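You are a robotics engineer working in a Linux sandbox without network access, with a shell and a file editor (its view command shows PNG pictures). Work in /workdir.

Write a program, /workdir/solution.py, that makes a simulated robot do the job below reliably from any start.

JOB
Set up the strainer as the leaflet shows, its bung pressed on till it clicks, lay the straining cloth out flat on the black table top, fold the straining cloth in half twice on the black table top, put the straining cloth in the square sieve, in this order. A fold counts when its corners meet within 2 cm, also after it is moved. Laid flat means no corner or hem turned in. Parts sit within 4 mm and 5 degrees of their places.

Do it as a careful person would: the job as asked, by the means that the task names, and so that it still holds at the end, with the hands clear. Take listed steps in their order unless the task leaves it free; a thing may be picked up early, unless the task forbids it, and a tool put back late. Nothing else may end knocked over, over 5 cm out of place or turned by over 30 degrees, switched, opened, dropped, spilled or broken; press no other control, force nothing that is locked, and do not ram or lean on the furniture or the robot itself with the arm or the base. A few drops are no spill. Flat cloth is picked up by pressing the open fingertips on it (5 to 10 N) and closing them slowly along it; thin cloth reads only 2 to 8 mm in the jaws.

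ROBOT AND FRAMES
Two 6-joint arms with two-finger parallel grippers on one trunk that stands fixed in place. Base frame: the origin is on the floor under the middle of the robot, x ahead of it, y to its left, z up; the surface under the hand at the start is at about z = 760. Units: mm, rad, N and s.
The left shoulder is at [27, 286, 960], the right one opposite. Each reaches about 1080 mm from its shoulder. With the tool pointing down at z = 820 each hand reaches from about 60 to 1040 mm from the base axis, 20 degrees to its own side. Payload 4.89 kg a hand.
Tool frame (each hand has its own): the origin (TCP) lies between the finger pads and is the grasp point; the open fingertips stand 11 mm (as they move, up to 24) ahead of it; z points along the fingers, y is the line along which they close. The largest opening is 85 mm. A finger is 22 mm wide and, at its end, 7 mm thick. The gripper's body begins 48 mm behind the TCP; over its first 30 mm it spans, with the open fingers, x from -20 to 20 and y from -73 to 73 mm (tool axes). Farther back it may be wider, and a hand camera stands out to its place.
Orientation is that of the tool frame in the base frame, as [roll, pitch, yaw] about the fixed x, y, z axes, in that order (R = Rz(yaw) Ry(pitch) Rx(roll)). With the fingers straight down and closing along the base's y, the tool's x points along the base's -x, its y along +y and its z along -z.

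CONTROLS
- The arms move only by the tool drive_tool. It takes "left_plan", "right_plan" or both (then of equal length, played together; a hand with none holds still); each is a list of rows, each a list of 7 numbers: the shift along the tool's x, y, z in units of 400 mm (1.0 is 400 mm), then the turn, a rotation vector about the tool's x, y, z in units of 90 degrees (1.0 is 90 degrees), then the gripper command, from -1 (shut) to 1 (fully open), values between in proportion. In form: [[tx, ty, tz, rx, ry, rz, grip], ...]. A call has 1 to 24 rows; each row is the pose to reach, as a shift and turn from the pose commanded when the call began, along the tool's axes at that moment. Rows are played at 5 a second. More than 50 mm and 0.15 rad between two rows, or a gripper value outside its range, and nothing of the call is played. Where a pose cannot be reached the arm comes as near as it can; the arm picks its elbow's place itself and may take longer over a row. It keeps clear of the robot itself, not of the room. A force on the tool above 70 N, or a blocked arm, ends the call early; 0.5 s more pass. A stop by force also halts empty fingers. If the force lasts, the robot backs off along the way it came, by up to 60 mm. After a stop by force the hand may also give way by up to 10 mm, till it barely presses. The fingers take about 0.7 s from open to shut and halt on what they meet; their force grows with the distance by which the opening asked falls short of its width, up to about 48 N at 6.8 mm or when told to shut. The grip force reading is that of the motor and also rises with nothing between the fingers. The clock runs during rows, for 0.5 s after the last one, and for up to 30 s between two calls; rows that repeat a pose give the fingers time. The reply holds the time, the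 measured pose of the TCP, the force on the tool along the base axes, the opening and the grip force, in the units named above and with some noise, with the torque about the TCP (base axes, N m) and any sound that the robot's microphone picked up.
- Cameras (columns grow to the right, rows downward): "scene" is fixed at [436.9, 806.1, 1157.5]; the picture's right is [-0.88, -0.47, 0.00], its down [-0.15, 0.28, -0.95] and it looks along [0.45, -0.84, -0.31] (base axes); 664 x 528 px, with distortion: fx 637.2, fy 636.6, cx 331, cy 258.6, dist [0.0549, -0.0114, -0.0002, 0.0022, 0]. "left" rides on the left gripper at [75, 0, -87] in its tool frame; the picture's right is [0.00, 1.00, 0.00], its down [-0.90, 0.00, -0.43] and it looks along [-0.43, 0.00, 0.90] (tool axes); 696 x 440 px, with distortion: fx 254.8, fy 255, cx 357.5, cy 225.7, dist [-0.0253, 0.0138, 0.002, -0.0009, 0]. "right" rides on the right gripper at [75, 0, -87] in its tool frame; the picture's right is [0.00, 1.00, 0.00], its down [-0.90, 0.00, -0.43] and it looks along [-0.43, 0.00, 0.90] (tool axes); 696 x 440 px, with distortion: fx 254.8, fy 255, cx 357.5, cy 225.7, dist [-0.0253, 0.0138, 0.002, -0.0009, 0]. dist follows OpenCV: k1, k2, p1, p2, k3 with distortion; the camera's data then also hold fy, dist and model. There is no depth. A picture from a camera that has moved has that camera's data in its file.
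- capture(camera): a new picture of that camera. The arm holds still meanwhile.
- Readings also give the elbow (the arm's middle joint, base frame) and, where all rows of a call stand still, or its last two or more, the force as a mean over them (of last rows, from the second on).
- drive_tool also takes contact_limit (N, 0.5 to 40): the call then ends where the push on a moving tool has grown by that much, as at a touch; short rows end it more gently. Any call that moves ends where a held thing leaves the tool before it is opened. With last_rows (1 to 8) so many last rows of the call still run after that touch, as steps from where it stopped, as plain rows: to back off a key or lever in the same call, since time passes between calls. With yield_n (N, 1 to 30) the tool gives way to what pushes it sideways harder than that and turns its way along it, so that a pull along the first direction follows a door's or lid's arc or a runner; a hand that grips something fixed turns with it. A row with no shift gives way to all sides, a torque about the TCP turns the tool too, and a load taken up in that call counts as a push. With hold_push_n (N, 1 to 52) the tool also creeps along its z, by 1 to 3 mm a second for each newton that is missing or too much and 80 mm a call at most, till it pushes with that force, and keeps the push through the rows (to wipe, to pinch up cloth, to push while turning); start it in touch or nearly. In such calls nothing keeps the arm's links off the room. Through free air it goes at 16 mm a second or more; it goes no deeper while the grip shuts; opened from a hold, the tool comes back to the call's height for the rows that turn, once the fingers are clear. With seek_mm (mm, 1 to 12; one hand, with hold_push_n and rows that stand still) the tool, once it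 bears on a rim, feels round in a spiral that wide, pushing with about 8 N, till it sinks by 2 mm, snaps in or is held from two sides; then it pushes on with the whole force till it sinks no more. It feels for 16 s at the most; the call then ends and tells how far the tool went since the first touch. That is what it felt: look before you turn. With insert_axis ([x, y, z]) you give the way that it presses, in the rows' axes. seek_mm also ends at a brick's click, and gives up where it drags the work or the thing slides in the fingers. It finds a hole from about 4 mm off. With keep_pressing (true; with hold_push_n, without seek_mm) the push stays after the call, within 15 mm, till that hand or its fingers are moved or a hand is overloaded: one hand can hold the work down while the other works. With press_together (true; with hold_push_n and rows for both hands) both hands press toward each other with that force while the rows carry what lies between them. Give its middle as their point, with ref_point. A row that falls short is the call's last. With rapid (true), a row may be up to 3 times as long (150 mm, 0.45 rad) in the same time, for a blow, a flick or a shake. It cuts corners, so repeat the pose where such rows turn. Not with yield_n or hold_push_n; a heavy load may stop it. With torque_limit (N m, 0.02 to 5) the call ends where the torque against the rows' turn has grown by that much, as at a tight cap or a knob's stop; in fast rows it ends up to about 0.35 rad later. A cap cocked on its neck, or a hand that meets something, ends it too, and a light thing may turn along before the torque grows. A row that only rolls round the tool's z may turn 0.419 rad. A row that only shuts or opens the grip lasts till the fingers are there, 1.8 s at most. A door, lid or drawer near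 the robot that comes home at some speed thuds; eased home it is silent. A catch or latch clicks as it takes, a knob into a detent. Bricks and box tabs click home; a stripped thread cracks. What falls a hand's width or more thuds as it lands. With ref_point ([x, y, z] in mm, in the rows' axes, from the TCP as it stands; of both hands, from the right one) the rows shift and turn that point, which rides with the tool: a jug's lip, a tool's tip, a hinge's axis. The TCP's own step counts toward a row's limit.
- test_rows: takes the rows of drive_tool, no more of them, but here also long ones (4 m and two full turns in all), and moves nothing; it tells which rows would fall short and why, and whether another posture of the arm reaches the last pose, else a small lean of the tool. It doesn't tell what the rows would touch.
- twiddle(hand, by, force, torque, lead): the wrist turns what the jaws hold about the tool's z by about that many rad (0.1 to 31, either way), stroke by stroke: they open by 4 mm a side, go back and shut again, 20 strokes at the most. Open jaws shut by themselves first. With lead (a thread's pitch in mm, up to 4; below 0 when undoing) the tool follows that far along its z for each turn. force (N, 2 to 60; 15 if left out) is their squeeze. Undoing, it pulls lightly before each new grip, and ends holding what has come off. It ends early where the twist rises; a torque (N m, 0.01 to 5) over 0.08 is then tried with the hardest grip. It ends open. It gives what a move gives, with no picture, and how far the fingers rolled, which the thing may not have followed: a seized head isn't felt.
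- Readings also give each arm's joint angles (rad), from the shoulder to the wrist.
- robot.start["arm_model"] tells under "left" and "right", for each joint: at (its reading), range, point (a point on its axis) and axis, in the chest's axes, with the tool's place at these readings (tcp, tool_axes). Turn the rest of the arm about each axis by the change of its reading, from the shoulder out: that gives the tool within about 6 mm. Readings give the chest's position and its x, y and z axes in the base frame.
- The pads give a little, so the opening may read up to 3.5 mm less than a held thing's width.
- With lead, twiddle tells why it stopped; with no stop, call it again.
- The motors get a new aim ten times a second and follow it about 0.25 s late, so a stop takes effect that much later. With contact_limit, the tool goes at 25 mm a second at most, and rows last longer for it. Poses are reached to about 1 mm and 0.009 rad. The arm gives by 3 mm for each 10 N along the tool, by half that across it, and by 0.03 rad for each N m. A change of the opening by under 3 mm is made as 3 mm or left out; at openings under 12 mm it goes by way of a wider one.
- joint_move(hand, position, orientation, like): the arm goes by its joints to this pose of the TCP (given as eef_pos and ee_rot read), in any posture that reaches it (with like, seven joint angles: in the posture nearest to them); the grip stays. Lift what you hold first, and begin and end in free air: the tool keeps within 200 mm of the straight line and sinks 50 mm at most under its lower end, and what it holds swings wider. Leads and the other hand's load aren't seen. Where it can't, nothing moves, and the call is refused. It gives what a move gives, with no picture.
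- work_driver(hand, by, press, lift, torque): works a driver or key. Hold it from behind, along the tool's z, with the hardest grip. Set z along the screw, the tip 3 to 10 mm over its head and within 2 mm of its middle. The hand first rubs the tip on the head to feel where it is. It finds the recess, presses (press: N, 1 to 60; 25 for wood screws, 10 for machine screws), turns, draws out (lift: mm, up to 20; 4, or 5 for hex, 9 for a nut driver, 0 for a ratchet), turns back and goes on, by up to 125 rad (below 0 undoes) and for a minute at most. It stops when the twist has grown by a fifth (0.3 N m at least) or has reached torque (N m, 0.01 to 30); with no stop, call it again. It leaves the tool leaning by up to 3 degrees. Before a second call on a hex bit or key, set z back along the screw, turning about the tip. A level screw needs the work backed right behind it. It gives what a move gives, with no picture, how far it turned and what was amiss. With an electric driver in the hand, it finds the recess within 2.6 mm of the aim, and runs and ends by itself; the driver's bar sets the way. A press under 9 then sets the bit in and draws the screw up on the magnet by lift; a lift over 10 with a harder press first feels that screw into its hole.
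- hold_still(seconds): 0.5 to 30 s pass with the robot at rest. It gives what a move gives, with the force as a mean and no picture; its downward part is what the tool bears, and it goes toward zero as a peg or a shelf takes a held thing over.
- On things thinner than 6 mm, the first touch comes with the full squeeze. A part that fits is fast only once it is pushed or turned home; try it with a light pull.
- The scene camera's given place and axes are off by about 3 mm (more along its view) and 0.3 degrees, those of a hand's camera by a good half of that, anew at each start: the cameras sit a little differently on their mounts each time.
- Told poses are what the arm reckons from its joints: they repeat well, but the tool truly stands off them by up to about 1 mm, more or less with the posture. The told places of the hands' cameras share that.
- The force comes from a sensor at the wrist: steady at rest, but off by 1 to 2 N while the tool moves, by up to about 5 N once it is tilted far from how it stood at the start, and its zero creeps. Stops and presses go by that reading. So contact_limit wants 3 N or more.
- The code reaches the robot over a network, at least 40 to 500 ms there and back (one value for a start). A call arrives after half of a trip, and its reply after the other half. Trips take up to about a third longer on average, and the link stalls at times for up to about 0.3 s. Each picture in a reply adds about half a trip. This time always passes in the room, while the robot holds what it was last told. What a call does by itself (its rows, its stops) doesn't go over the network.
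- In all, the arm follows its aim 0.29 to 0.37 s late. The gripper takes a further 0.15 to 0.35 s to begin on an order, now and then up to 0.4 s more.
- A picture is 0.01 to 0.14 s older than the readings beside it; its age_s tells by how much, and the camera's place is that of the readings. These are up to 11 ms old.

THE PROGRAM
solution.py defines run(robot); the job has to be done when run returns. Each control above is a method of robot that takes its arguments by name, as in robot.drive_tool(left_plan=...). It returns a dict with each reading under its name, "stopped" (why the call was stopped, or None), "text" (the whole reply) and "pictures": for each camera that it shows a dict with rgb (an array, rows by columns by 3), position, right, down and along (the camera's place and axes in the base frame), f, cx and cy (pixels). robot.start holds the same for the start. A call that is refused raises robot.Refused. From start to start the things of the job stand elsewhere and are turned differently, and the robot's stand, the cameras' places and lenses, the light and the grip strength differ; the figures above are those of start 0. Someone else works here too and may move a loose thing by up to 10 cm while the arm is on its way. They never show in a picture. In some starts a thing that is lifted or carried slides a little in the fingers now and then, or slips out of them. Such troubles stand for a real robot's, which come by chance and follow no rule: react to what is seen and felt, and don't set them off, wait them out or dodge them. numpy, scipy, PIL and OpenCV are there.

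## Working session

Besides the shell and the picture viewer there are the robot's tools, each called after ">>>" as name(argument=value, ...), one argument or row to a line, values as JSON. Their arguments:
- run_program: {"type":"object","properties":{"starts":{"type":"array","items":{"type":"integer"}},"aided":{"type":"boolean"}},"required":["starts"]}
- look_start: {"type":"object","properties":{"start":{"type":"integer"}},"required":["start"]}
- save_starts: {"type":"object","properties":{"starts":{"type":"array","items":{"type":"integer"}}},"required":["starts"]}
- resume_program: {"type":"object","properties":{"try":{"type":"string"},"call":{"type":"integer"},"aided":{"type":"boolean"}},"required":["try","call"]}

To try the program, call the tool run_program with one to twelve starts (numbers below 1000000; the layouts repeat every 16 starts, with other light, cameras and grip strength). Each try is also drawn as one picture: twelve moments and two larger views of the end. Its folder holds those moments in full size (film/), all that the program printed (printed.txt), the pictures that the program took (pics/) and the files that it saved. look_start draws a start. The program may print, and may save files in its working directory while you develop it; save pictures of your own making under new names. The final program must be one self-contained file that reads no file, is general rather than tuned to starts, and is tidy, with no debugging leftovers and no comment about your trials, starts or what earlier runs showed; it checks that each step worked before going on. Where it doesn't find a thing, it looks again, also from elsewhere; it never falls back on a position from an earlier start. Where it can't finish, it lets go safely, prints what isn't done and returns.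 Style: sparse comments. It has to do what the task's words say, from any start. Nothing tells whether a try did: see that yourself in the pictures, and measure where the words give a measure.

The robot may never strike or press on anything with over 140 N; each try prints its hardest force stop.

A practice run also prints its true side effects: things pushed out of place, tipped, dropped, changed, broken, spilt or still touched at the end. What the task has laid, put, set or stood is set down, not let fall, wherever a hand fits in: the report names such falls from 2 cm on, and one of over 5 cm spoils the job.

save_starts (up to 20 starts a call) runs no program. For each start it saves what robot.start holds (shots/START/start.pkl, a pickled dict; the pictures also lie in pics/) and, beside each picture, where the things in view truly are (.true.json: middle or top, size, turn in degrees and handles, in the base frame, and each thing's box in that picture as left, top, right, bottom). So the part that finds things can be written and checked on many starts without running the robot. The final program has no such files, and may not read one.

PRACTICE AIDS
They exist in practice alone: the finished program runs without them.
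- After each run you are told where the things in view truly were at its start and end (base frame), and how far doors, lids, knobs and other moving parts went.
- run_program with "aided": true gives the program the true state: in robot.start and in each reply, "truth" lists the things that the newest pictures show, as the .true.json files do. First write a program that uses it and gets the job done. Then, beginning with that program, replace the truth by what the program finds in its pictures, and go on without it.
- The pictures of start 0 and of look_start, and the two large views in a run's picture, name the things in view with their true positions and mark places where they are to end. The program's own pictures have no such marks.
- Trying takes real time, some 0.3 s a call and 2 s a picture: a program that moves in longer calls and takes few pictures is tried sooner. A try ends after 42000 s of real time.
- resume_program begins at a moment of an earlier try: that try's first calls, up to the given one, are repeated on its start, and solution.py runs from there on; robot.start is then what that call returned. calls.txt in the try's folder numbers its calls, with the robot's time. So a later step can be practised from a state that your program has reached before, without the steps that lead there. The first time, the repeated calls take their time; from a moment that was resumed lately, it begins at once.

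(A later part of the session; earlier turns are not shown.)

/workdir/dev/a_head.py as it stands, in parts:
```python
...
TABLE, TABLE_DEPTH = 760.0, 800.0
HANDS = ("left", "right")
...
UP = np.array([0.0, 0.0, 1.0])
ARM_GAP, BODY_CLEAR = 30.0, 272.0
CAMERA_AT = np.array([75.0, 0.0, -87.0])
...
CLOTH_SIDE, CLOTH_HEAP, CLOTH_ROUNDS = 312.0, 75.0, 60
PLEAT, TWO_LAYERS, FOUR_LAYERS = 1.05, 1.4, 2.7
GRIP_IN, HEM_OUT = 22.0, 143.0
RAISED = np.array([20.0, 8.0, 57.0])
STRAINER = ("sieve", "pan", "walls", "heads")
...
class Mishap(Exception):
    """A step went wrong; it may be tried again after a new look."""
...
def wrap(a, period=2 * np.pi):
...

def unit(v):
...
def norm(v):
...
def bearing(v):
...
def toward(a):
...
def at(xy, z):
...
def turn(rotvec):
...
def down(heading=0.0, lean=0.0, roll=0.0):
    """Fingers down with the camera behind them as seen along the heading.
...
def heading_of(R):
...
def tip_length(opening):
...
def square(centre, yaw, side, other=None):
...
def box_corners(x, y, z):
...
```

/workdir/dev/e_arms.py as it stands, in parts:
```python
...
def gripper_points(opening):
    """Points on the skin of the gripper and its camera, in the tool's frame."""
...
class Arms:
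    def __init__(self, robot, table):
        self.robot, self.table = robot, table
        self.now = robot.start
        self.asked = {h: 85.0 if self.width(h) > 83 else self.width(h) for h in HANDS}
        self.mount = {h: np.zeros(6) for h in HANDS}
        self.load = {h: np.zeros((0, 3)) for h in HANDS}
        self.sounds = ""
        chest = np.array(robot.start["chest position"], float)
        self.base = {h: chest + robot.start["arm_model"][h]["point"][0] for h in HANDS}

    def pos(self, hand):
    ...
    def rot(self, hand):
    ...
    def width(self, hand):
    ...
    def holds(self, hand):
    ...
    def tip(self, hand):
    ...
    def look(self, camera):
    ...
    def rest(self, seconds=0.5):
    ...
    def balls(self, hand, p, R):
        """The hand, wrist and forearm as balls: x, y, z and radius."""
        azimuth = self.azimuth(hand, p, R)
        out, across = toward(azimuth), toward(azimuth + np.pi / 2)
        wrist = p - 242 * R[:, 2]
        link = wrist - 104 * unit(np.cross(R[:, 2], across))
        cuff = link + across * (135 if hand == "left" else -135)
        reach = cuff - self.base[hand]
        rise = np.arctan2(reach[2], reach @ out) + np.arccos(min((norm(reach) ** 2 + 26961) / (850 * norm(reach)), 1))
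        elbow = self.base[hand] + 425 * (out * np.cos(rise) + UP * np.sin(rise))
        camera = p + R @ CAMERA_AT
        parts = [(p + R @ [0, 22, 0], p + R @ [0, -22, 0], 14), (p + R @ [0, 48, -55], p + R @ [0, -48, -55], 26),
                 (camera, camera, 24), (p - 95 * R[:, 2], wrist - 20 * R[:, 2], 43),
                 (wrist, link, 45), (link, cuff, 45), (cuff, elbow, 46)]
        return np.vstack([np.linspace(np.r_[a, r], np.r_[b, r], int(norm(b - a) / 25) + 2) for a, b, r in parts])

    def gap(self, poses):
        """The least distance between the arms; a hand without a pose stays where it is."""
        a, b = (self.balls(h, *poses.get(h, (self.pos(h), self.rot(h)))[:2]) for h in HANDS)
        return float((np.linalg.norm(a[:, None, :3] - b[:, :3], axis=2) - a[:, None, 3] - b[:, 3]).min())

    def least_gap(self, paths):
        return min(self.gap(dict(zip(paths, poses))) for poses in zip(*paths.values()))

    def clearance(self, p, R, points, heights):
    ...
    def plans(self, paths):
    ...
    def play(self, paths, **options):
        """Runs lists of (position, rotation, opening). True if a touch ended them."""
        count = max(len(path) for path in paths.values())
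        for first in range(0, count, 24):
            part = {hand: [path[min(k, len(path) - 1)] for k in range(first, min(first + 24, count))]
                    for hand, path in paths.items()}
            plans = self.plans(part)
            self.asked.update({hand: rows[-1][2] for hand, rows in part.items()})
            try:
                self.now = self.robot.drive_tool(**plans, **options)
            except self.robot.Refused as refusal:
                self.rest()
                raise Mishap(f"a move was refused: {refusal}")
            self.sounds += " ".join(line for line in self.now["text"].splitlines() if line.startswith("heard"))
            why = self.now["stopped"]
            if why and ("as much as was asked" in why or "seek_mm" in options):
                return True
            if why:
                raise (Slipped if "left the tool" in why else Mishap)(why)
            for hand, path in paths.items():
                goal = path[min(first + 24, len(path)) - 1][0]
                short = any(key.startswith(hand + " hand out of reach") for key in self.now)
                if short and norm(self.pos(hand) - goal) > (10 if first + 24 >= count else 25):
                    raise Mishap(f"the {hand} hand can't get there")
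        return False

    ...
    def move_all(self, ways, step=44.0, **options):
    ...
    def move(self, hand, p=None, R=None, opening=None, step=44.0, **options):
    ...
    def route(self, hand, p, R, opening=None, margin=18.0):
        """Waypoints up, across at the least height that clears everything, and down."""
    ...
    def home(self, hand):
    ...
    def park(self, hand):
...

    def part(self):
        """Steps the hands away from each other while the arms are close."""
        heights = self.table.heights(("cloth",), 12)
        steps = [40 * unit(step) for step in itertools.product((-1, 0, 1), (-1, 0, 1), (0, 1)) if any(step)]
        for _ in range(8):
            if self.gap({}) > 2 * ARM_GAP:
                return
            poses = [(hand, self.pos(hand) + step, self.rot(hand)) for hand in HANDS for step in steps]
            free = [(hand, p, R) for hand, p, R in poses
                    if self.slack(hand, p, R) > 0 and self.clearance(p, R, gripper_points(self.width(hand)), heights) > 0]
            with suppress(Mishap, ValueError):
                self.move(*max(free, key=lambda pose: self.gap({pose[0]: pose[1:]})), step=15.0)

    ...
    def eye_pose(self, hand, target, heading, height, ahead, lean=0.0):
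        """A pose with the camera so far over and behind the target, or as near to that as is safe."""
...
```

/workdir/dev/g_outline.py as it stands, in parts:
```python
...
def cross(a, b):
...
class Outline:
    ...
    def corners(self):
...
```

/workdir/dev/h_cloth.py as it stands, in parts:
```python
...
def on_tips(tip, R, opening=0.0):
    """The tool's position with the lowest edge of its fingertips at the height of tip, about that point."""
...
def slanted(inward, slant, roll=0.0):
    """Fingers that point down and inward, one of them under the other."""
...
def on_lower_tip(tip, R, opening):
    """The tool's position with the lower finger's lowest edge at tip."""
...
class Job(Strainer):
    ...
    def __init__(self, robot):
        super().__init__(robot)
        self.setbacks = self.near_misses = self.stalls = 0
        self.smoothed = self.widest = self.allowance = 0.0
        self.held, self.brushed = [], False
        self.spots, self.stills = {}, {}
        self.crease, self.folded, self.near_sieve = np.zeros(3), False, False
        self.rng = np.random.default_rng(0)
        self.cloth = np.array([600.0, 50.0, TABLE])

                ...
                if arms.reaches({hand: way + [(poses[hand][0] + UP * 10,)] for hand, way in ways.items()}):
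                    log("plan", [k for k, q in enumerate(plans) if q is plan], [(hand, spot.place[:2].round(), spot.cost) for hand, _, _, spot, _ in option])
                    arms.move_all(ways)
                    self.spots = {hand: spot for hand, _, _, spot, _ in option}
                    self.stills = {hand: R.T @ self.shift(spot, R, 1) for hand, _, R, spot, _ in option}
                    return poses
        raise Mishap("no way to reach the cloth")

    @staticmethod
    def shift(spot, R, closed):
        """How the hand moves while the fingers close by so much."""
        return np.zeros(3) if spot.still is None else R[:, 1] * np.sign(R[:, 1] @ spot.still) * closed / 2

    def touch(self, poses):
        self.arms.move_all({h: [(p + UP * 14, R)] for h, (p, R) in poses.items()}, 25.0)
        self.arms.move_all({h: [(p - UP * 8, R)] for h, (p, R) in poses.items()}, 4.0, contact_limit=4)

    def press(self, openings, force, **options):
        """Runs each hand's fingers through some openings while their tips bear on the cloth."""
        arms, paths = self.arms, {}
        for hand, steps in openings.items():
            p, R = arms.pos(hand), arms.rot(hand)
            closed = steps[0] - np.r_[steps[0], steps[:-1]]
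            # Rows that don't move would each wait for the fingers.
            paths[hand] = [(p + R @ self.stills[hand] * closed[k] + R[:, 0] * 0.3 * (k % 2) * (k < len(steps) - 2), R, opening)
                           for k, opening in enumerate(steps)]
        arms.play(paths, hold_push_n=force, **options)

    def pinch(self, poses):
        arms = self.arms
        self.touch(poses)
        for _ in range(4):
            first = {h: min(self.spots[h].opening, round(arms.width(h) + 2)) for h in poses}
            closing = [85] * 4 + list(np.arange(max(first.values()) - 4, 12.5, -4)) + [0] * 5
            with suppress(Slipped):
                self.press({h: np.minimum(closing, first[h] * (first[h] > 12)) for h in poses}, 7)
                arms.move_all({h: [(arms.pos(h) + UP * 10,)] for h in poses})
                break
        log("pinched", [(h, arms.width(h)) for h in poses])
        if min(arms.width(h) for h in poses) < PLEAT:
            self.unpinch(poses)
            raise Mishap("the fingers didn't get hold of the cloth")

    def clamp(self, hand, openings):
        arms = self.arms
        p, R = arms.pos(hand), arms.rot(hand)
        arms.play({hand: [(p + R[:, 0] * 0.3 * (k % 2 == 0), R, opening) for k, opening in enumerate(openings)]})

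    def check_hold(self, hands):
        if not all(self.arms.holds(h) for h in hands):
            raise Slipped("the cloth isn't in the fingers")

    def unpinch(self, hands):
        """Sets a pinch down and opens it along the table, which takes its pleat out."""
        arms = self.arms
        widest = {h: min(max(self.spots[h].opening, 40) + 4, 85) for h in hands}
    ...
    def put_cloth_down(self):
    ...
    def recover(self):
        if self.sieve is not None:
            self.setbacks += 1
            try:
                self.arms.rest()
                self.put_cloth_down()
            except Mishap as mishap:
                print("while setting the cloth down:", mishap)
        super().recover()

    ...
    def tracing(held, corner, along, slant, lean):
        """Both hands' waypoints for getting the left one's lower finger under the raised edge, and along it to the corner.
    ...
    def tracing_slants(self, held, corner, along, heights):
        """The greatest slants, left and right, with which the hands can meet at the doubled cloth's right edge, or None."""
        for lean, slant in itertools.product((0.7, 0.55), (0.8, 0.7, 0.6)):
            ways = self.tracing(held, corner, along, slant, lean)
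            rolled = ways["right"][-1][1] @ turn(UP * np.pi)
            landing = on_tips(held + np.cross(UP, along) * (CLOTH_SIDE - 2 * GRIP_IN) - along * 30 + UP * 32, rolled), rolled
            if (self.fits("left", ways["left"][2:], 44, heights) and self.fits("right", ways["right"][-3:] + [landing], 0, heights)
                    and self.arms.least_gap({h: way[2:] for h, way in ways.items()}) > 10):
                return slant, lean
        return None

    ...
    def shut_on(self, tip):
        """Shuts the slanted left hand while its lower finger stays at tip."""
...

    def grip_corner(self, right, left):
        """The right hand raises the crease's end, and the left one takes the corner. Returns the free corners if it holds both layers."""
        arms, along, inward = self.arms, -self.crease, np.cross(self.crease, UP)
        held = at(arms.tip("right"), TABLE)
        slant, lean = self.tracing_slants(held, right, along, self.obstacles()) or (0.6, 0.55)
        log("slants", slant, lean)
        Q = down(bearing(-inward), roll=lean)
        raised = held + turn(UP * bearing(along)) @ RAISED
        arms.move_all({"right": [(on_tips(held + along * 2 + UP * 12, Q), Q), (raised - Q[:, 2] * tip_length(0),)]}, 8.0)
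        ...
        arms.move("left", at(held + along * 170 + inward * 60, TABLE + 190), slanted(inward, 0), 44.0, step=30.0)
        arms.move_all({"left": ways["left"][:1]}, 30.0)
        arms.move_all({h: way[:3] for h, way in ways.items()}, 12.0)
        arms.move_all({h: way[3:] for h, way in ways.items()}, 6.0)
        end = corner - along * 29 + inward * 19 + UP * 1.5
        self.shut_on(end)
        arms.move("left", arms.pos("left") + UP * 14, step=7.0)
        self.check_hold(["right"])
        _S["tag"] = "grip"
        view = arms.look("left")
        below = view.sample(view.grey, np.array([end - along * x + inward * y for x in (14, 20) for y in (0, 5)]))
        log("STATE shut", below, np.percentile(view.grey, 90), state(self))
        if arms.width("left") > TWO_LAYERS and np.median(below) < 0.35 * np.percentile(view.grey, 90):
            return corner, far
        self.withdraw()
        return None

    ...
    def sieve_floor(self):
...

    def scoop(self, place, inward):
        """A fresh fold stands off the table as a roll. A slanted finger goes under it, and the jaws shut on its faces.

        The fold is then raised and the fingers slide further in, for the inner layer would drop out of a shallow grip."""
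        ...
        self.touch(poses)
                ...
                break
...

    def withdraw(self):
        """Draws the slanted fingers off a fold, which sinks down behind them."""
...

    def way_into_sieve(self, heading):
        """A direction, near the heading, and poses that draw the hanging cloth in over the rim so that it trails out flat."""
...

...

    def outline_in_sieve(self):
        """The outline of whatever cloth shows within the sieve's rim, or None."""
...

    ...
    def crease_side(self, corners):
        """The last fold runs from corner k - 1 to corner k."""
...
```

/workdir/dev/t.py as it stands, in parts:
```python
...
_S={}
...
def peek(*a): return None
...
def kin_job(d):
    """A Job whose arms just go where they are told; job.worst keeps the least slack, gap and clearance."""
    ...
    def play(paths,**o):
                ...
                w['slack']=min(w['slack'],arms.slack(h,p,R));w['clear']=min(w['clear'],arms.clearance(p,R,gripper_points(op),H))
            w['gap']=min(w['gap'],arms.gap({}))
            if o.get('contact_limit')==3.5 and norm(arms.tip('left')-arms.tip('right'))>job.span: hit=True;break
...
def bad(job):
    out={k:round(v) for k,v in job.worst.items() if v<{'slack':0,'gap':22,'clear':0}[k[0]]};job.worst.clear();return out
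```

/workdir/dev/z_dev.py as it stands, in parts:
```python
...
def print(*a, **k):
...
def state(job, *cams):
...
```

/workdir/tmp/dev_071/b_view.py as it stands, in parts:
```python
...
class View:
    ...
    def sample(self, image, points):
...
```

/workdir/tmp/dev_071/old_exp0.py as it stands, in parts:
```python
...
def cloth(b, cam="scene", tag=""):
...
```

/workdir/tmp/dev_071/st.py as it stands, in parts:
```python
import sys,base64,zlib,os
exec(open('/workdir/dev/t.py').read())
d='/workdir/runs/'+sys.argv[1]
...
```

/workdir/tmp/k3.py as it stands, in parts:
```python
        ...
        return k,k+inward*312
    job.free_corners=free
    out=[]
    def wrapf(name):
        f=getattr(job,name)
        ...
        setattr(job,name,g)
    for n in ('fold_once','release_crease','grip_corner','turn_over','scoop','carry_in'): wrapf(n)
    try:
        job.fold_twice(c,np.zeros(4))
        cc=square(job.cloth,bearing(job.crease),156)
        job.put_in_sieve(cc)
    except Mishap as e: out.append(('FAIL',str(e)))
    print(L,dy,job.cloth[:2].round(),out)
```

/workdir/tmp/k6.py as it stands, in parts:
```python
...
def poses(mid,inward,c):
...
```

View /workdir/tmp/a.png

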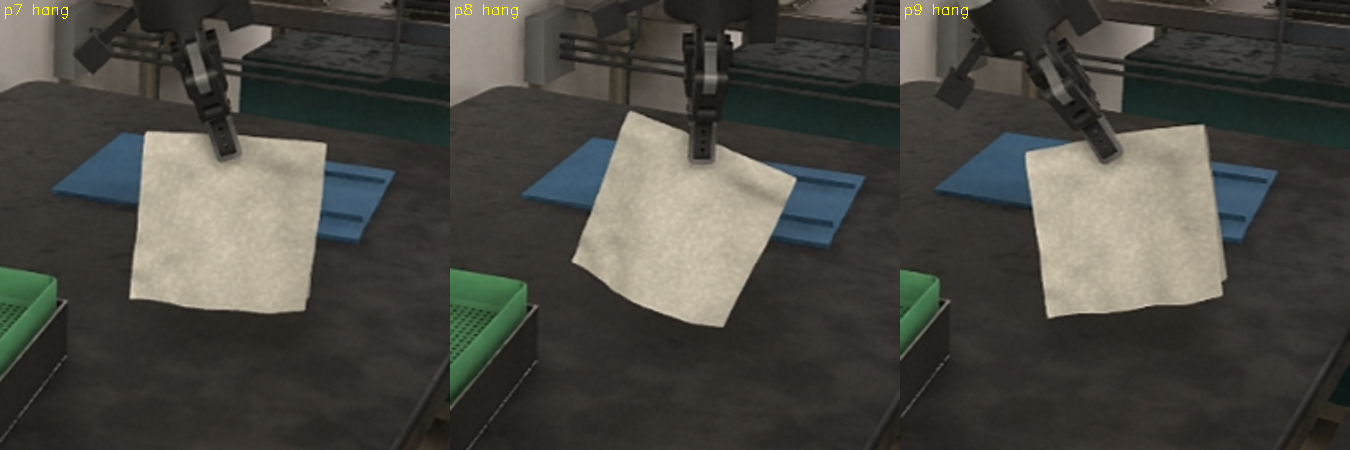

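```bash
cd /workdir
for s in 66 39 40 111 48 58; do echo $s $(head -1 runs/115_start$s/clock.txt | cut -d' ' -f3 | cut -c6-10) $(tail -1 runs/115_start$s/clock.txt | cut -d' ' -f1,2,3); done; nproc
dev/py <<'E'
for d,ns,mids in (('122_start39',(6,15,24),(0,12,36)),('120_start39',(11,),(0,))):
    r=Run(d)
    for n,sh in zip(ns,mids):
        v=r[n];along=unit([160,15,0.]);inward=np.cross(UP,along);mid=np.array([394,33.5,TABLE])+inward*sh
        print(d,n,np.percentile(v.grey,90).round())
        for a in (-10,0,15,30):
            print('  ',a,v.sample(v.grey,np.array([mid+along*a+inward*x+UP*2 for x in range(-4,40,4)])).round())
E
```

```text
66 54697 702 1592.4 1798962015.9292877
39 54698 824 1578.5 1798959632.2013059
40 54695 298 644.9 1798955550.9126313
111 54693 623 1460.4 1798961375.567713
48 54690 646 1345.8 1798960451.3426347
58 54697 616 1242.8 1798959668.849307
2
122_start39 6 217.0
   -10 [ 68.  54.  49.  31.  26.  24.  21.  15. 105. 159. 190.]
   0 [ 69.  54.  33.  22.  21.  20.  16.  93. 159. 188. 205.]
   15 [ 73.  22.  50.  18.  17.  12.  93. 174. 196. 207. 218.]
   30 [ 70.  22.  18.  15.  10. 119. 182. 207. 220. 217. 226.]
122_start39 15 209.0
   -10 [ 54.  58.  59.  31.  23.  22.  21.  18.  15.  11. 145.]
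   0 [ 40.  29.  62.  55.  25.  15.  17.  13.  14. 165. 189.]
   15 [ 15.  71.  70.  70.  33.  28.   9.  12. 173. 191. 207.]
   30 [ 11.  10.  11.  11.   9.   9. 109. 188. 199. 201. 218.]
122_start39 24 228.0
   -10 [ 64.  49.  45.  29.  25.  21.  21.  19.  69. 208. 230.]
   0 [ 73.  67.  23.  23.  22.  20.  18.  17. 200. 222. 236.]
   15 [ 78.  77.  30.  15.  14.  11. 160. 204. 214. 233. 237.]
   30 [ 35.  16.  15.  13.   9. 161. 191. 216. 224. 239. 248.]
120_start39 11 171.0
   -10 [129.  66. 131. 155. 178. 186. 193. 209. 226. 239. 232.]
   0 [107.  48. 128. 157. 177. 190. 203. 212. 226. 241. 237.]
   15 [ 72.  43. 131. 167. 184. 195. 208. 226. 235. 238. 237.]
   30 [ 56.  22.  89.  91. 177. 182. 196. 226. 230. 242. 240.]
```

```bash
cd /workdir; grep -v truth runs/115_start58/log.txt | sed -n '/ACT fold/,+22p' | cut -c1-250 | head -40; sed -n '/^class Bench/,/def set_pan/p' dev/f_strainer.py; sed -n '/def recover/,/^    def [a-z_]*(/p' dev/f_strainer.py
```

```text
[331 681s p84] ACT fold
[332 681s p84] plan [0] [('left', array([429., 167.]), 0.0), ('right', array([ 442., -102.]), 0.0)]
[337 706s p84] pinched [('left', 2.1), ('right', 2.1)]
[339 716s p84] span 269.9393067802144
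[340 716s p85] lay [372.   3.] [-0.98  0.17] 1 0 0.7
[345 723s p86] STATE fold1 ([(2.1, [395, 136, 10]), (2.1, [349, -130, 10])], [[534, 135, 5], [484, -174, 1], [486, -177, 1], [537, 128, 5]], 'gap', 315)
[349 732s p87] half [ 487. -179.  760.] [542. 137. 760.] [384. 160. 760.] [2. 6. 2. 1.] [ 1. -3.  0.] 321.1239613540695 159.98078111767003
[349 732s p87] slants 0.8 0.7
[352 735s p89] STATE raised [-2. -0.  0.] [-0. -0.  0.] ([(85.0, [435, -8, 322]), (2.1, [370, -126, 58])], [[534, 135, 5], [482, -174, 1], [483, -177, 1], [537, 128, 5]], 'gap', 316)
[356 746s p89]    >> left hand out of reach, approached as far as the arm can: row 2 (row 2: the arm would meet the other arm; short by 3.0 mm and 0.0 rad)
[356 746s p89] the cloth: the left hand can't get there
[359 750s p89]    >> left hand out of reach, approached as far as the arm can: row 2 (row 2: the arm would meet the other arm; short by 40.0 mm and 0.07 rad)
[359 750s p89] while setting the cloth down: the left hand can't get there
[364 757s p89]    >> left hand out of reach, approached as far as the arm can: row 3 (row 3: the arm would meet the other arm; short by 6.0 mm and 0.0 rad)
[365 758s p89]    >> right hand out of reach, approached as far as the arm can: row 1 (row 1: the arm would meet the other arm; short by 13.0 mm and 0.0 rad)
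[366 759s p89]    >> right hand out of reach, approached as far as the arm can: row 1 (row 1: the arm would meet the other arm; short by 13.0 mm and 0.0 rad)
[367 760s p89]    >> right hand out of reach, approached as far as the arm can: row 1 (row 1: the arm would meet the other arm; short by 13.0 mm and 0.0 rad)
[368 762s p89]    >> right hand out of reach, approached as far as the arm can: row 1 (row 1: the arm would meet the other arm; short by 13.0 mm and 0.0 rad)
[369 763s p89]    >> right hand out of reach, approached as far as the arm can: row 1 (row 1: the arm would meet the other arm; short by 13.0 mm and 0.0 rad)
[370 764s p89]    >> right hand out of reach, approached as far as the arm can: row 1 (row 1: the arm would meet the other arm; short by 13.0 mm and 0.0 rad)
[371 765s p89]    >> right hand out of reach, approached as far as the arm can: row 1 (row 1: the arm would meet the other arm; short by 13.0 mm and 0.0 rad)
[372 768s p89]    >> stopped in row 11 (right hand): the force on the tool passed its limit at 83 N (the readings are from after the stop) (hand on the other arm); the commanded pose is now the measured one
[372 768s p89] the cloth: stopped in row 11 (right hand): the force on the tool passed its limit at 83 N (the readings are from after the stop) (hand on the other arm); the commanded pose is now the measured one
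class Bench:
    """Finding things, and the grasps that all parts share."""

    def __init__(self, robot):
        self.table = Table()
        self.arms = Arms(robot, self.table)
        self.pan = self.sieve = self.sighting = self.lead = None
        self.pan_lost, self.first_views = False, []

    def overview(self, shift=0.0):
        views = []
        for x, lean in ((400.0, -0.1), (690.0, 0.0)):
            self.arms.move_all({h: [(at(self.arms.pos(h), max(self.arms.pos(h)[2], TABLE + 300)),),
                                    ([x + shift, y + shift, TABLE + 440], down(0, lean), 85.0)]
                                for h, y in zip(HANDS, (260, -210))}, 48.0)
            views += [self.arms.look(h) for h in HANDS]
        return views

    def survey(self):
        table = self.table
        for shift in (0.0, 60.0, -50.0):
            views = self.overview(shift)
            pan = search_pan(views)
            if pan is not None and table.find_top(views) and table.find_board(views) and table.find_leaflet(views):
                break
        else:
            raise Mishap("the table, the pan, the board or the leaflet can't be seen")
        self.set_pan(pan)
        table.trim_top()
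        self.note_loose_things(views)
        self.first_views = views
        self.calibrate_on_pan()
        return True

    def note_loose_things(self, views):
        table = self.table
        sieve = search_sieve(views, table.grid)
        if sieve is not None:
            self.mark_sieve(sieve)
        cloth = table.cloth_in(views)
        if cloth is not None:
            table.things["cloth"] = morph(cloth, cv2.MORPH_DILATE, 1), CLOTH_HEAP

    def set_pan(self, pose):
    def recover(self):
        """After a mishap: sets down whatever a hand still holds, and lifts both hands clear."""
        arms = self.arms
        arms.rest()
        for hand in HANDS:
            try:
                if len(arms.load[hand]):
                    self.lead = arms.pos(hand) + arms.rot(hand) @ arms.load[hand].mean(0)
                if len(arms.load[hand]) and arms.width(hand) > 0.6 and arms.asked[hand] < arms.width(hand):
                    p, R = arms.pos(hand), arms.rot(hand)
                    load = arms.load[hand] @ R.T
                    middle, size, angle = cv2.minAreaRect(load[:, :2].astype(np.float32))
                    spot, _ = self.free_spot(np.array(size) + 60, [np.radians(angle)], near=p, hands=(hand,))
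                    self.set_down(hand, at(spot - middle, TABLE - load[:, 2].min()), R, arms.width(hand) + 16)
                    self.lead = spot
            except Mishap as mishap:
                print("while setting down:", mishap)
            arms.load[hand] = np.zeros((0, 3))
            try:
                if arms.asked[hand] < 14:
                    arms.jaws(hand, arms.width(hand) + 14)
                arms.move(hand, at(arms.pos(hand), max(arms.pos(hand)[2], TABLE + 150)), step=25.0)
            except Mishap as mishap:
                print("while lifting clear:", mishap)
                with suppress(Mishap):
                    arms.move(hand, arms.pos(hand) + UP * 40, down(heading_of(arms.rot(hand))), step=10.0)
        arms.part()

    def persist(self, what, step, tries):
```

```bash
cd /workdir; sed -n '/def persist/,+22p' dev/f_strainer.py; dev/py <<'E'
log=lambda *a:None
job=kin_job(LAYOUTS[10]);arms=job.arms
names=['tips','body','cam','palm','link','cuff','fore']
def parts(h,p,R):
    b=arms.balls(h,p,R);ids=[];k=0
    # part ids by jumps
    rad=b[:,3];ids=np.r_[0,np.cumsum((np.diff(rad)!=0)|(np.linalg.norm(np.diff(b[:,:3],axis=0),axis=1)<1e-6)&(rad[1:]>40))]
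    return b,ids
def near(l,r):
    (a,i),(b,j)=parts('left',*l),parts('right',*r)
    D=np.linalg.norm(a[:,None,:3]-b[:,:3],axis=2)-a[:,None,3]-b[:,3]
    out=[(round(D[i==x][:,j==y].min()),names[x],names[y]) for x in range(7) for y in range(7)]
    return sorted(out)[:3]
for name,held,corner in (('58',[349,-130],[485,-179]),('39',[370,-108],[508,-122]),('39b',[425,-107],[560,-90]),('y0',[438,-73],[581,-95])):
    held=at(held,TABLE);corner=at(corner,TABLE)
    yaw=bearing(corner-held)+np.arctan2(22,143);along=toward(yaw)
    for sl,le in ((0.8,0.7),(0.7,0.7),(0.6,0.7)):
        w=job.tracing(held,corner,along,sl,le)
        print(name,round(yaw,2),sl,[near(l,r)[:2] for l,r in list(zip(w['left'],w['right']))[1:4:2]])
E
```

```text
    def persist(self, what, step, tries):
        """Repeats a step till it reports that its work is done."""
        for _ in range(tries):
            try:
                if self.pan_lost:
                    self.search_for_pan()
                    self.calibrate_on_pan()
                    self.pan_lost = False
                if step():
                    return
            except Mishap as mishap:
                print(f"{what}: {mishap}")
                self.pan_lost |= isinstance(mishap, PanMoved)
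                self.recover()
                self.sighting = None
        raise GiveUp(f"no success with {what}")


class Strainer(Bench):
    """The leaflet's steps: bung, bars, sieve."""

    def __init__(self, robot):
        super().__init__(robot)
58 -0.19 0.8 [[(35, 'cuff', 'fore'), (35, 'link', 'fore')], [(16, 'cuff', 'fore'), (16, 'link', 'fore')]]
58 -0.19 0.7 [[(16, 'cuff', 'fore'), (16, 'link', 'fore')], [(0, 'cuff', 'fore'), (0, 'link', 'fore')]]
58 -0.19 0.6 [[(2, 'cuff', 'fore'), (2, 'link', 'fore')], [(-11, 'cuff', 'fore'), (-11, 'link', 'fore')]]
39 0.05 0.8 [[(39, 'tips', 'tips'), (51, 'cam', 'fore')], [(29, 'tips', 'tips'), (31, 'body', 'tips')]]
39 0.05 0.7 [[(36, 'tips', 'tips'), (50, 'cam', 'fore')], [(20, 'cam', 'body'), (25, 'body', 'tips')]]
39 0.05 0.6 [[(34, 'tips', 'tips'), (47, 'cam', 'palm')], [(8, 'cam', 'body'), (15, 'cam', 'palm')]]
39b 0.28 0.8 [[(39, 'tips', 'tips'), (64, 'body', 'tips')], [(29, 'tips', 'tips'), (31, 'body', 'tips')]]
39b 0.28 0.7 [[(36, 'tips', 'tips'), (58, 'body', 'tips')], [(20, 'cam', 'body'), (25, 'body', 'tips')]]
39b 0.28 0.6 [[(34, 'tips', 'tips'), (47, 'cam', 'palm')], [(8, 'cam', 'body'), (15, 'cam', 'palm')]]
y0 0.0 0.8 [[(39, 'tips', 'tips'), (53, 'cam', 'fore')], [(29, 'tips', 'tips'), (31, 'body', 'tips')]]
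y0 0.0 0.7 [[(36, 'tips', 'tips'), (52, 'cam', 'fore')], [(20, 'cam', 'body'), (25, 'body', 'tips')]]
y0 0.0 0.6 [[(34, 'tips', 'tips'), (47, 'cam', 'palm')], [(8, 'cam', 'body'), (15, 'cam', 'palm')]]
```

```bash
cd /workdir; cp -r dev tmp/dev_115; python3 - <<'E'
s=open('dev/h_cloth.py').read()
a=s.index('    def scoop(self');b=s.index('    def withdraw(self')
s=s[:a]+'''    @staticmethod
    def raising(place, inward):
        """The right hand's waypoints for pushing a fold in and up with the lip of its lower finger, and for drawing back."""
        ways = []
        for ahead, height, slant, lean in ((-14, 0, 0.3, 0), (9, 0, 0.3, 0), (17, 8, 0.4, 0.05), (25, 16, 0.55, 0.2), (32, 24, 0.7, 0.4),
                                           (10, 22, 0.7, 0.4), (0, 50, 0.7, 0.45)):
            R = turn(-inward * lean) @ slanted(turn(-UP * 0.1) @ inward, slant)
            ways.append((place + inward * ahead + UP * height + R[:, 1] * 22 - R[:, 2] * tip_length(44), R))
        return ways

    def grip_fold(self, middle, inward):
        """The right hand raises the last fold off the table. The left one comes askew, gets a finger under it and takes it by its faces."""
        arms, along, entry = self.arms, np.cross(inward, UP), turn(UP * SKEW) @ inward
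        middle = middle + inward * (0, 4, -3)[self.setbacks % 3]
        (p, Q), *ways = self.raising(middle - along * 38 + UP * 2.4, inward)
        arms.move_all({"right": arms.route("right", p + UP * 40, Q, 44.0)})
        self.touch({"right": (p, Q)})
        ways = [(q + UP * (arms.pos("right")[2] + 0.2 - p[2]), Q) for q, Q in ways]
        R, end = slanted(entry, 0.9, np.pi), middle + inward * 42 + UP * 1.5
        arms.move_all({"left": [(at(middle + along * 200 + inward * 110, TABLE + 230), slanted(entry, 0.2, np.pi), 36.0),
                                (on_lower_tip(middle + along * 120 - inward * 20 + UP * 80, R, 36), R)]}, 30.0)
        arms.move_all({"right": ways[:-2]}, 3.0)
        arms.move_all({"left": [(on_lower_tip(end - entry * 55 + UP * 30, R, 36),), (on_lower_tip(end - entry * 50, R, 36),)]}, 12.0)
        _S["tag"] = "grip"
        raised = self.is_bare(arms.look("left"), [middle + along * x + inward * y + UP * 2 for x in (0, 15) for y in (10, 14)])
        if raised:
            arms.move("left", on_lower_tip(end, R, 36), step=5.0)
        arms.move_all({"right": [ways[-2], (ways[-1][0] - along * 60, ways[-1][1])]}, 6.0)
        arms.move("right", arms.pos("right") - along * 40 - inward * 120 + UP * 90, down(), step=30.0)
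        arms.park("right")
        if raised:
            self.shut_on(end)
            with suppress(Slipped):
                arms.move("left", arms.pos("left") + UP * 16 + inward * 4, step=6.0)
        log("STATE fold grip", raised, self.two_layers, state(self, "left"))
        if not (arms.holds("left") and arms.width("left") > self.two_layers + LAYER):
            self.withdraw()
            raise Mishap("the fingers didn't get hold of all layers")

'''+s[b:]
s=s.replace('''        _S["tag"] = "grip"
        view = arms.look("left")
        below = view.sample(view.grey, np.array([end - along * x + inward * y for x in (14, 20) for y in (0, 5)]))
        log("STATE shut", below, np.percentile(view.grey, 90), state(self))
        if arms.width("left") > TWO_LAYERS and np.median(below) < 0.35 * np.percentile(view.grey, 90):
            return corner, far
''','''        _S["tag"] = "grip"
        self.two_layers = arms.width("left")
        log("STATE shut", state(self))
        if self.two_layers > TWO_LAYERS and self.is_bare(arms.look("left"), [end - along * x + inward * y for x in (14, 20) for y in (0, 5)]):
            return corner, far
''')
s=s.replace('''    def grip_corner(self''','''    @staticmethod
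    def is_bare(view, points):
        """Whether the dark table shows at these points."""
        log("bare", view.sample(view.grey, np.array(points)), np.percentile(view.grey, 90))
        return np.median(view.sample(view.grey, np.array(points))) < 0.35 * np.percentile(view.grey, 90)

    def grip_corner(self''')
s=s.replace('''        self.smoothed = self.widest = self.allowance = 0.0
''','''        self.smoothed = self.widest = self.allowance = self.two_layers = 0.0
''')
a=s.index('    def way_into_sieve');b=s.index('    def outline_in_sieve')
s=s[:a]+'''    def way_into_sieve(self, heading, hanging):
        """A direction, near the heading, and poses that draw the hanging cloth in over the rim so that it trails out flat."""
        arms, options = self.arms, []
        heights = self.table.heights(("cloth", *STRAINER), 25)
        points = np.vstack([gripper_points(30), box_corners((-80, 0, 80), (-25, 25), (170,)) @ turn([0, -SKEW, 0])])
        stages = [(-180, 220, 0), (-180, 135, 0), (-115, 125, 0), (-75, 98, 0), (-45, 45, 0.25), (-5, 18, 0.45), (59, 7, 0.45)]
        for way in (toward(self.sieve[3] + k * np.pi / 2) for k in range(4)):
            swing, path = wrap(bearing(way) - heading), []
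            for along, height, slant in stages:
                R = turn(np.cross(UP, way) * slant) @ turn(UP * swing) @ hanging
                path.append((on_tips(self.sieve_floor() + way * along + UP * height, R), R))
            slack = min(arms.slack("left", *pose) for pose in path)
            clear = min(arms.clearance(*pose, points, heights) for pose in path[:2])
            options.append((min(slack, 50) + min(clear, 0) - 10 * abs(swing), way, path))
        return max(options, key=lambda option: option[0])[1:]

    def put_in_sieve(self, corners):
        arms, k = self.arms, self.crease_side(corners)
        inward = np.cross(UP, at(unit(corners[k] - corners[k - 1]), 0))
        self.grip_fold(at((corners[k - 1] + corners[k]) / 2, TABLE), inward)
        self.near_sieve = True
        hanging = down(heading_of(arms.rot("left"))) @ turn([0, -SKEW, 0])
        way, path = self.way_into_sieve(bearing(-inward) + SKEW, hanging)
        arms.move("left", on_tips(arms.tip("left") + inward * 85 + UP * 165, hanging), hanging, step=12.0)
        peek(self, "lifted")
        arms.move_all({"left": [(at(arms.pos("left"), path[0][0][2]),), path[0]]}, 22.0)
        arms.rest(1.0)
        self.check_hold(["left"])
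        peek(self, "over")
        arms.move_all({"left": path[1:]}, 10.0)
        self.check_hold(["left"])
        peek(self, "laid")
        self.crease = way
        self.withdraw()

'''+s[b:]
s=s.replace('''self.arms.least_gap({h: way[2:] for h, way in ways.items()}) > 10):''','''self.arms.least_gap({h: way[2:] for h, way in ways.items()}, 22) > ARM_GAP + 2):''')
s=s.replace('''                self.arms.rest()
                self.put_cloth_down()''','''                self.arms.rest()
                self.arms.back_off()
                self.put_cloth_down()''')
open('dev/h_cloth.py','w').write(s)

s=open('dev/e_arms.py').read()
s=s.replace('''    def gap(self, poses):
        """The least distance between the arms; a hand without a pose stays where it is."""
        a, b = (self.balls(h, *poses.get(h, (self.pos(h), self.rot(h)))[:2]) for h in HANDS)
        return float((np.linalg.norm(a[:, None, :3] - b[:, :3], axis=2) - a[:, None, 3] - b[:, 3]).min())

    def least_gap(self, paths):
        return min(self.gap(dict(zip(paths, poses))) for poses in zip(*paths.values()))
''','''    def gap(self, poses, leeway=0.0):
        """The least distance between the arms; a hand without a pose stays where it is. Between the two grippers the leeway is added."""
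        a, b = (self.balls(h, *poses.get(h, (self.pos(h), self.rot(h)))[:2]) for h in HANDS)
        distances = np.linalg.norm(a[:, None, :3] - b[:, :3], axis=2) - a[:, None, 3] - b[:, 3]
        return float((distances + leeway * np.outer(a[:, 3] < LINK_RADIUS, b[:, 3] < LINK_RADIUS)).min())

    def least_gap(self, paths, leeway=0.0):
        return min(self.gap(dict(zip(paths, poses)), leeway) for poses in zip(*paths.values()))
''')
s=s.replace("(wrist, link, 45), (link, cuff, 45), (cuff, elbow, 46)]","(wrist, link, LINK_RADIUS), (link, cuff, LINK_RADIUS), (cuff, elbow, LINK_RADIUS + 1)]")
s=s.replace('''        self.sounds = ""
''','''        self.sounds, self.trail = "", []
''')
s=s.replace('''            plans = self.plans(part)
''','''            plans = self.plans(part)
            self.trail = self.trail[-11:] + [{hand: [(self.pos(hand), self.rot(hand))] for hand in HANDS}]
''')
s=s.replace('''    def part(self):''','''    def back_off(self):
        """Where the arms have come too close, they go back the way they came."""
        if self.gap({}) < ARM_GAP:
            for ways in self.trail[::-1]:
                self.move_all(ways, 15.0)
                if self.gap({}) > 3 * ARM_GAP:
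                    break

    def part(self):''')
open('dev/e_arms.py','w').write(s)
s=open('dev/a_head.py').read()
s=s.replace("ARM_GAP, BODY_CLEAR = 30.0, 272.0","ARM_GAP, BODY_CLEAR, LINK_RADIUS = 30.0, 272.0, 45.0")
s=s.replace("PLEAT, TWO_LAYERS, FOUR_LAYERS = 1.05, 1.4, 2.7\nGRIP_IN, HEM_OUT = 22.0, 143.0","PLEAT, TWO_LAYERS, LAYER = 1.05, 1.4, 0.35\nGRIP_IN, HEM_OUT, SKEW = 22.0, 143.0, 0.35")
open('dev/a_head.py','w').write(s)
s=open('dev/t.py').read()
s=s.replace("arms.gap({}))","arms.gap({},15))").replace("'gap':22","'gap':30")
open('dev/t.py','w').write(s)
s=open('tmp/k3.py').read()
s=s.replace("'scoop','carry_in'","'grip_fold','put_in_sieve'").replace("    job.free_corners=free\n","    job.free_corners=free\n    job.is_bare=lambda *a:True\n").replace("        cc=square(","        job.two_layers=2;arms.look=lambda h:None\n        arms.move_all({h: arms.route(h,*(arms.eye_pose(h,job.cloth+[0,s*115,0],0.0,440,95) or arms.home(h)),85.0) for h,s in zip(HANDS,(1,-1))});bad(job)\n        cc=square(").replace("job.cloth[:2].round(),out","job.cloth[:2].round(),round(bearing(job.crease),2),out")
open('tmp/k3.py','w').write(s)
E
time dev/py < tmp/k3.py | grep -v -E "^(plan|pinched|span|lay|slants|STATE|bare)"
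```

```text
0 0 [501. 139.] 1.59 [('release_crease', {'slack': -20}), ('put_in_sieve', {'clear': -31})]
1 0 [535. 195.] 0.68 [('release_crease', {'slack': -9}), ('put_in_sieve', {'clear': -31})]
2 0 [397.  87.] 0.53 [('grip_fold', {'slack': -9}), ('put_in_sieve', {'clear': -31})]
3 0 [501. 139.] 1.39 [('release_crease', {'slack': -20}), ('put_in_sieve', {'clear': -31})]
4 0 [487. 150.] -0.12 [('release_crease', {'slack': -7}), ('put_in_sieve', {'clear': -31})]
5 0 [501. 139.] 0.82 [('release_crease', {'slack': -20}), ('put_in_sieve', {'clear': -31})]
6 0 [495. 209.] -0.08 [('fold_once', {'slack': -3}), ('release_crease', {'slack': -16}), ('put_in_sieve', {'clear': -31, 'slack': -6})]
7 0 [391. 108.] 0.17 [('fold_once', {'slack': -6}), ('release_crease', {'slack': -12}), ('put_in_sieve', {'clear': -31})]
8 0 [402. 149.] 0.06 [('fold_once', {'slack': -6}), ('release_crease', {'slack': -7}), ('put_in_sieve', {'clear': -31})]
9 0 [477. 121.] -0.08 [('fold_once', {'slack': 0}), ('release_crease', {'slack': -21}), ('put_in_sieve', {'clear': -31})]
10 0 [486.  76.] -3.04 [('grip_corner', {'slack': -8}), ('grip_fold', {'slack': -2}), ('put_in_sieve', {'clear': -31})]
11 0 [463. 120.] 0.32 [('put_in_sieve', {'clear': -31})]
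12 0 [517. 180.] 0.21 [('release_crease', {'slack': -11}), ('put_in_sieve', {'clear': -31})]
13 0 [477. 121.] -0.3 [('fold_once', {'slack': 0}), ('release_crease', {'slack': -21}), ('put_in_sieve', {'clear': -31, 'slack': -4})]
14 0 [495. 106.] 1.14 [('put_in_sieve', {'clear': -31})]
15 0 [438. 228.] -0.1 [('fold_once', {'slack': -4}), ('release_crease', {'slack': -8}), ('put_in_sieve', {'clear': -31})]
real	1m49.107s
user	1m47.978s
sys	0m1.271s
```

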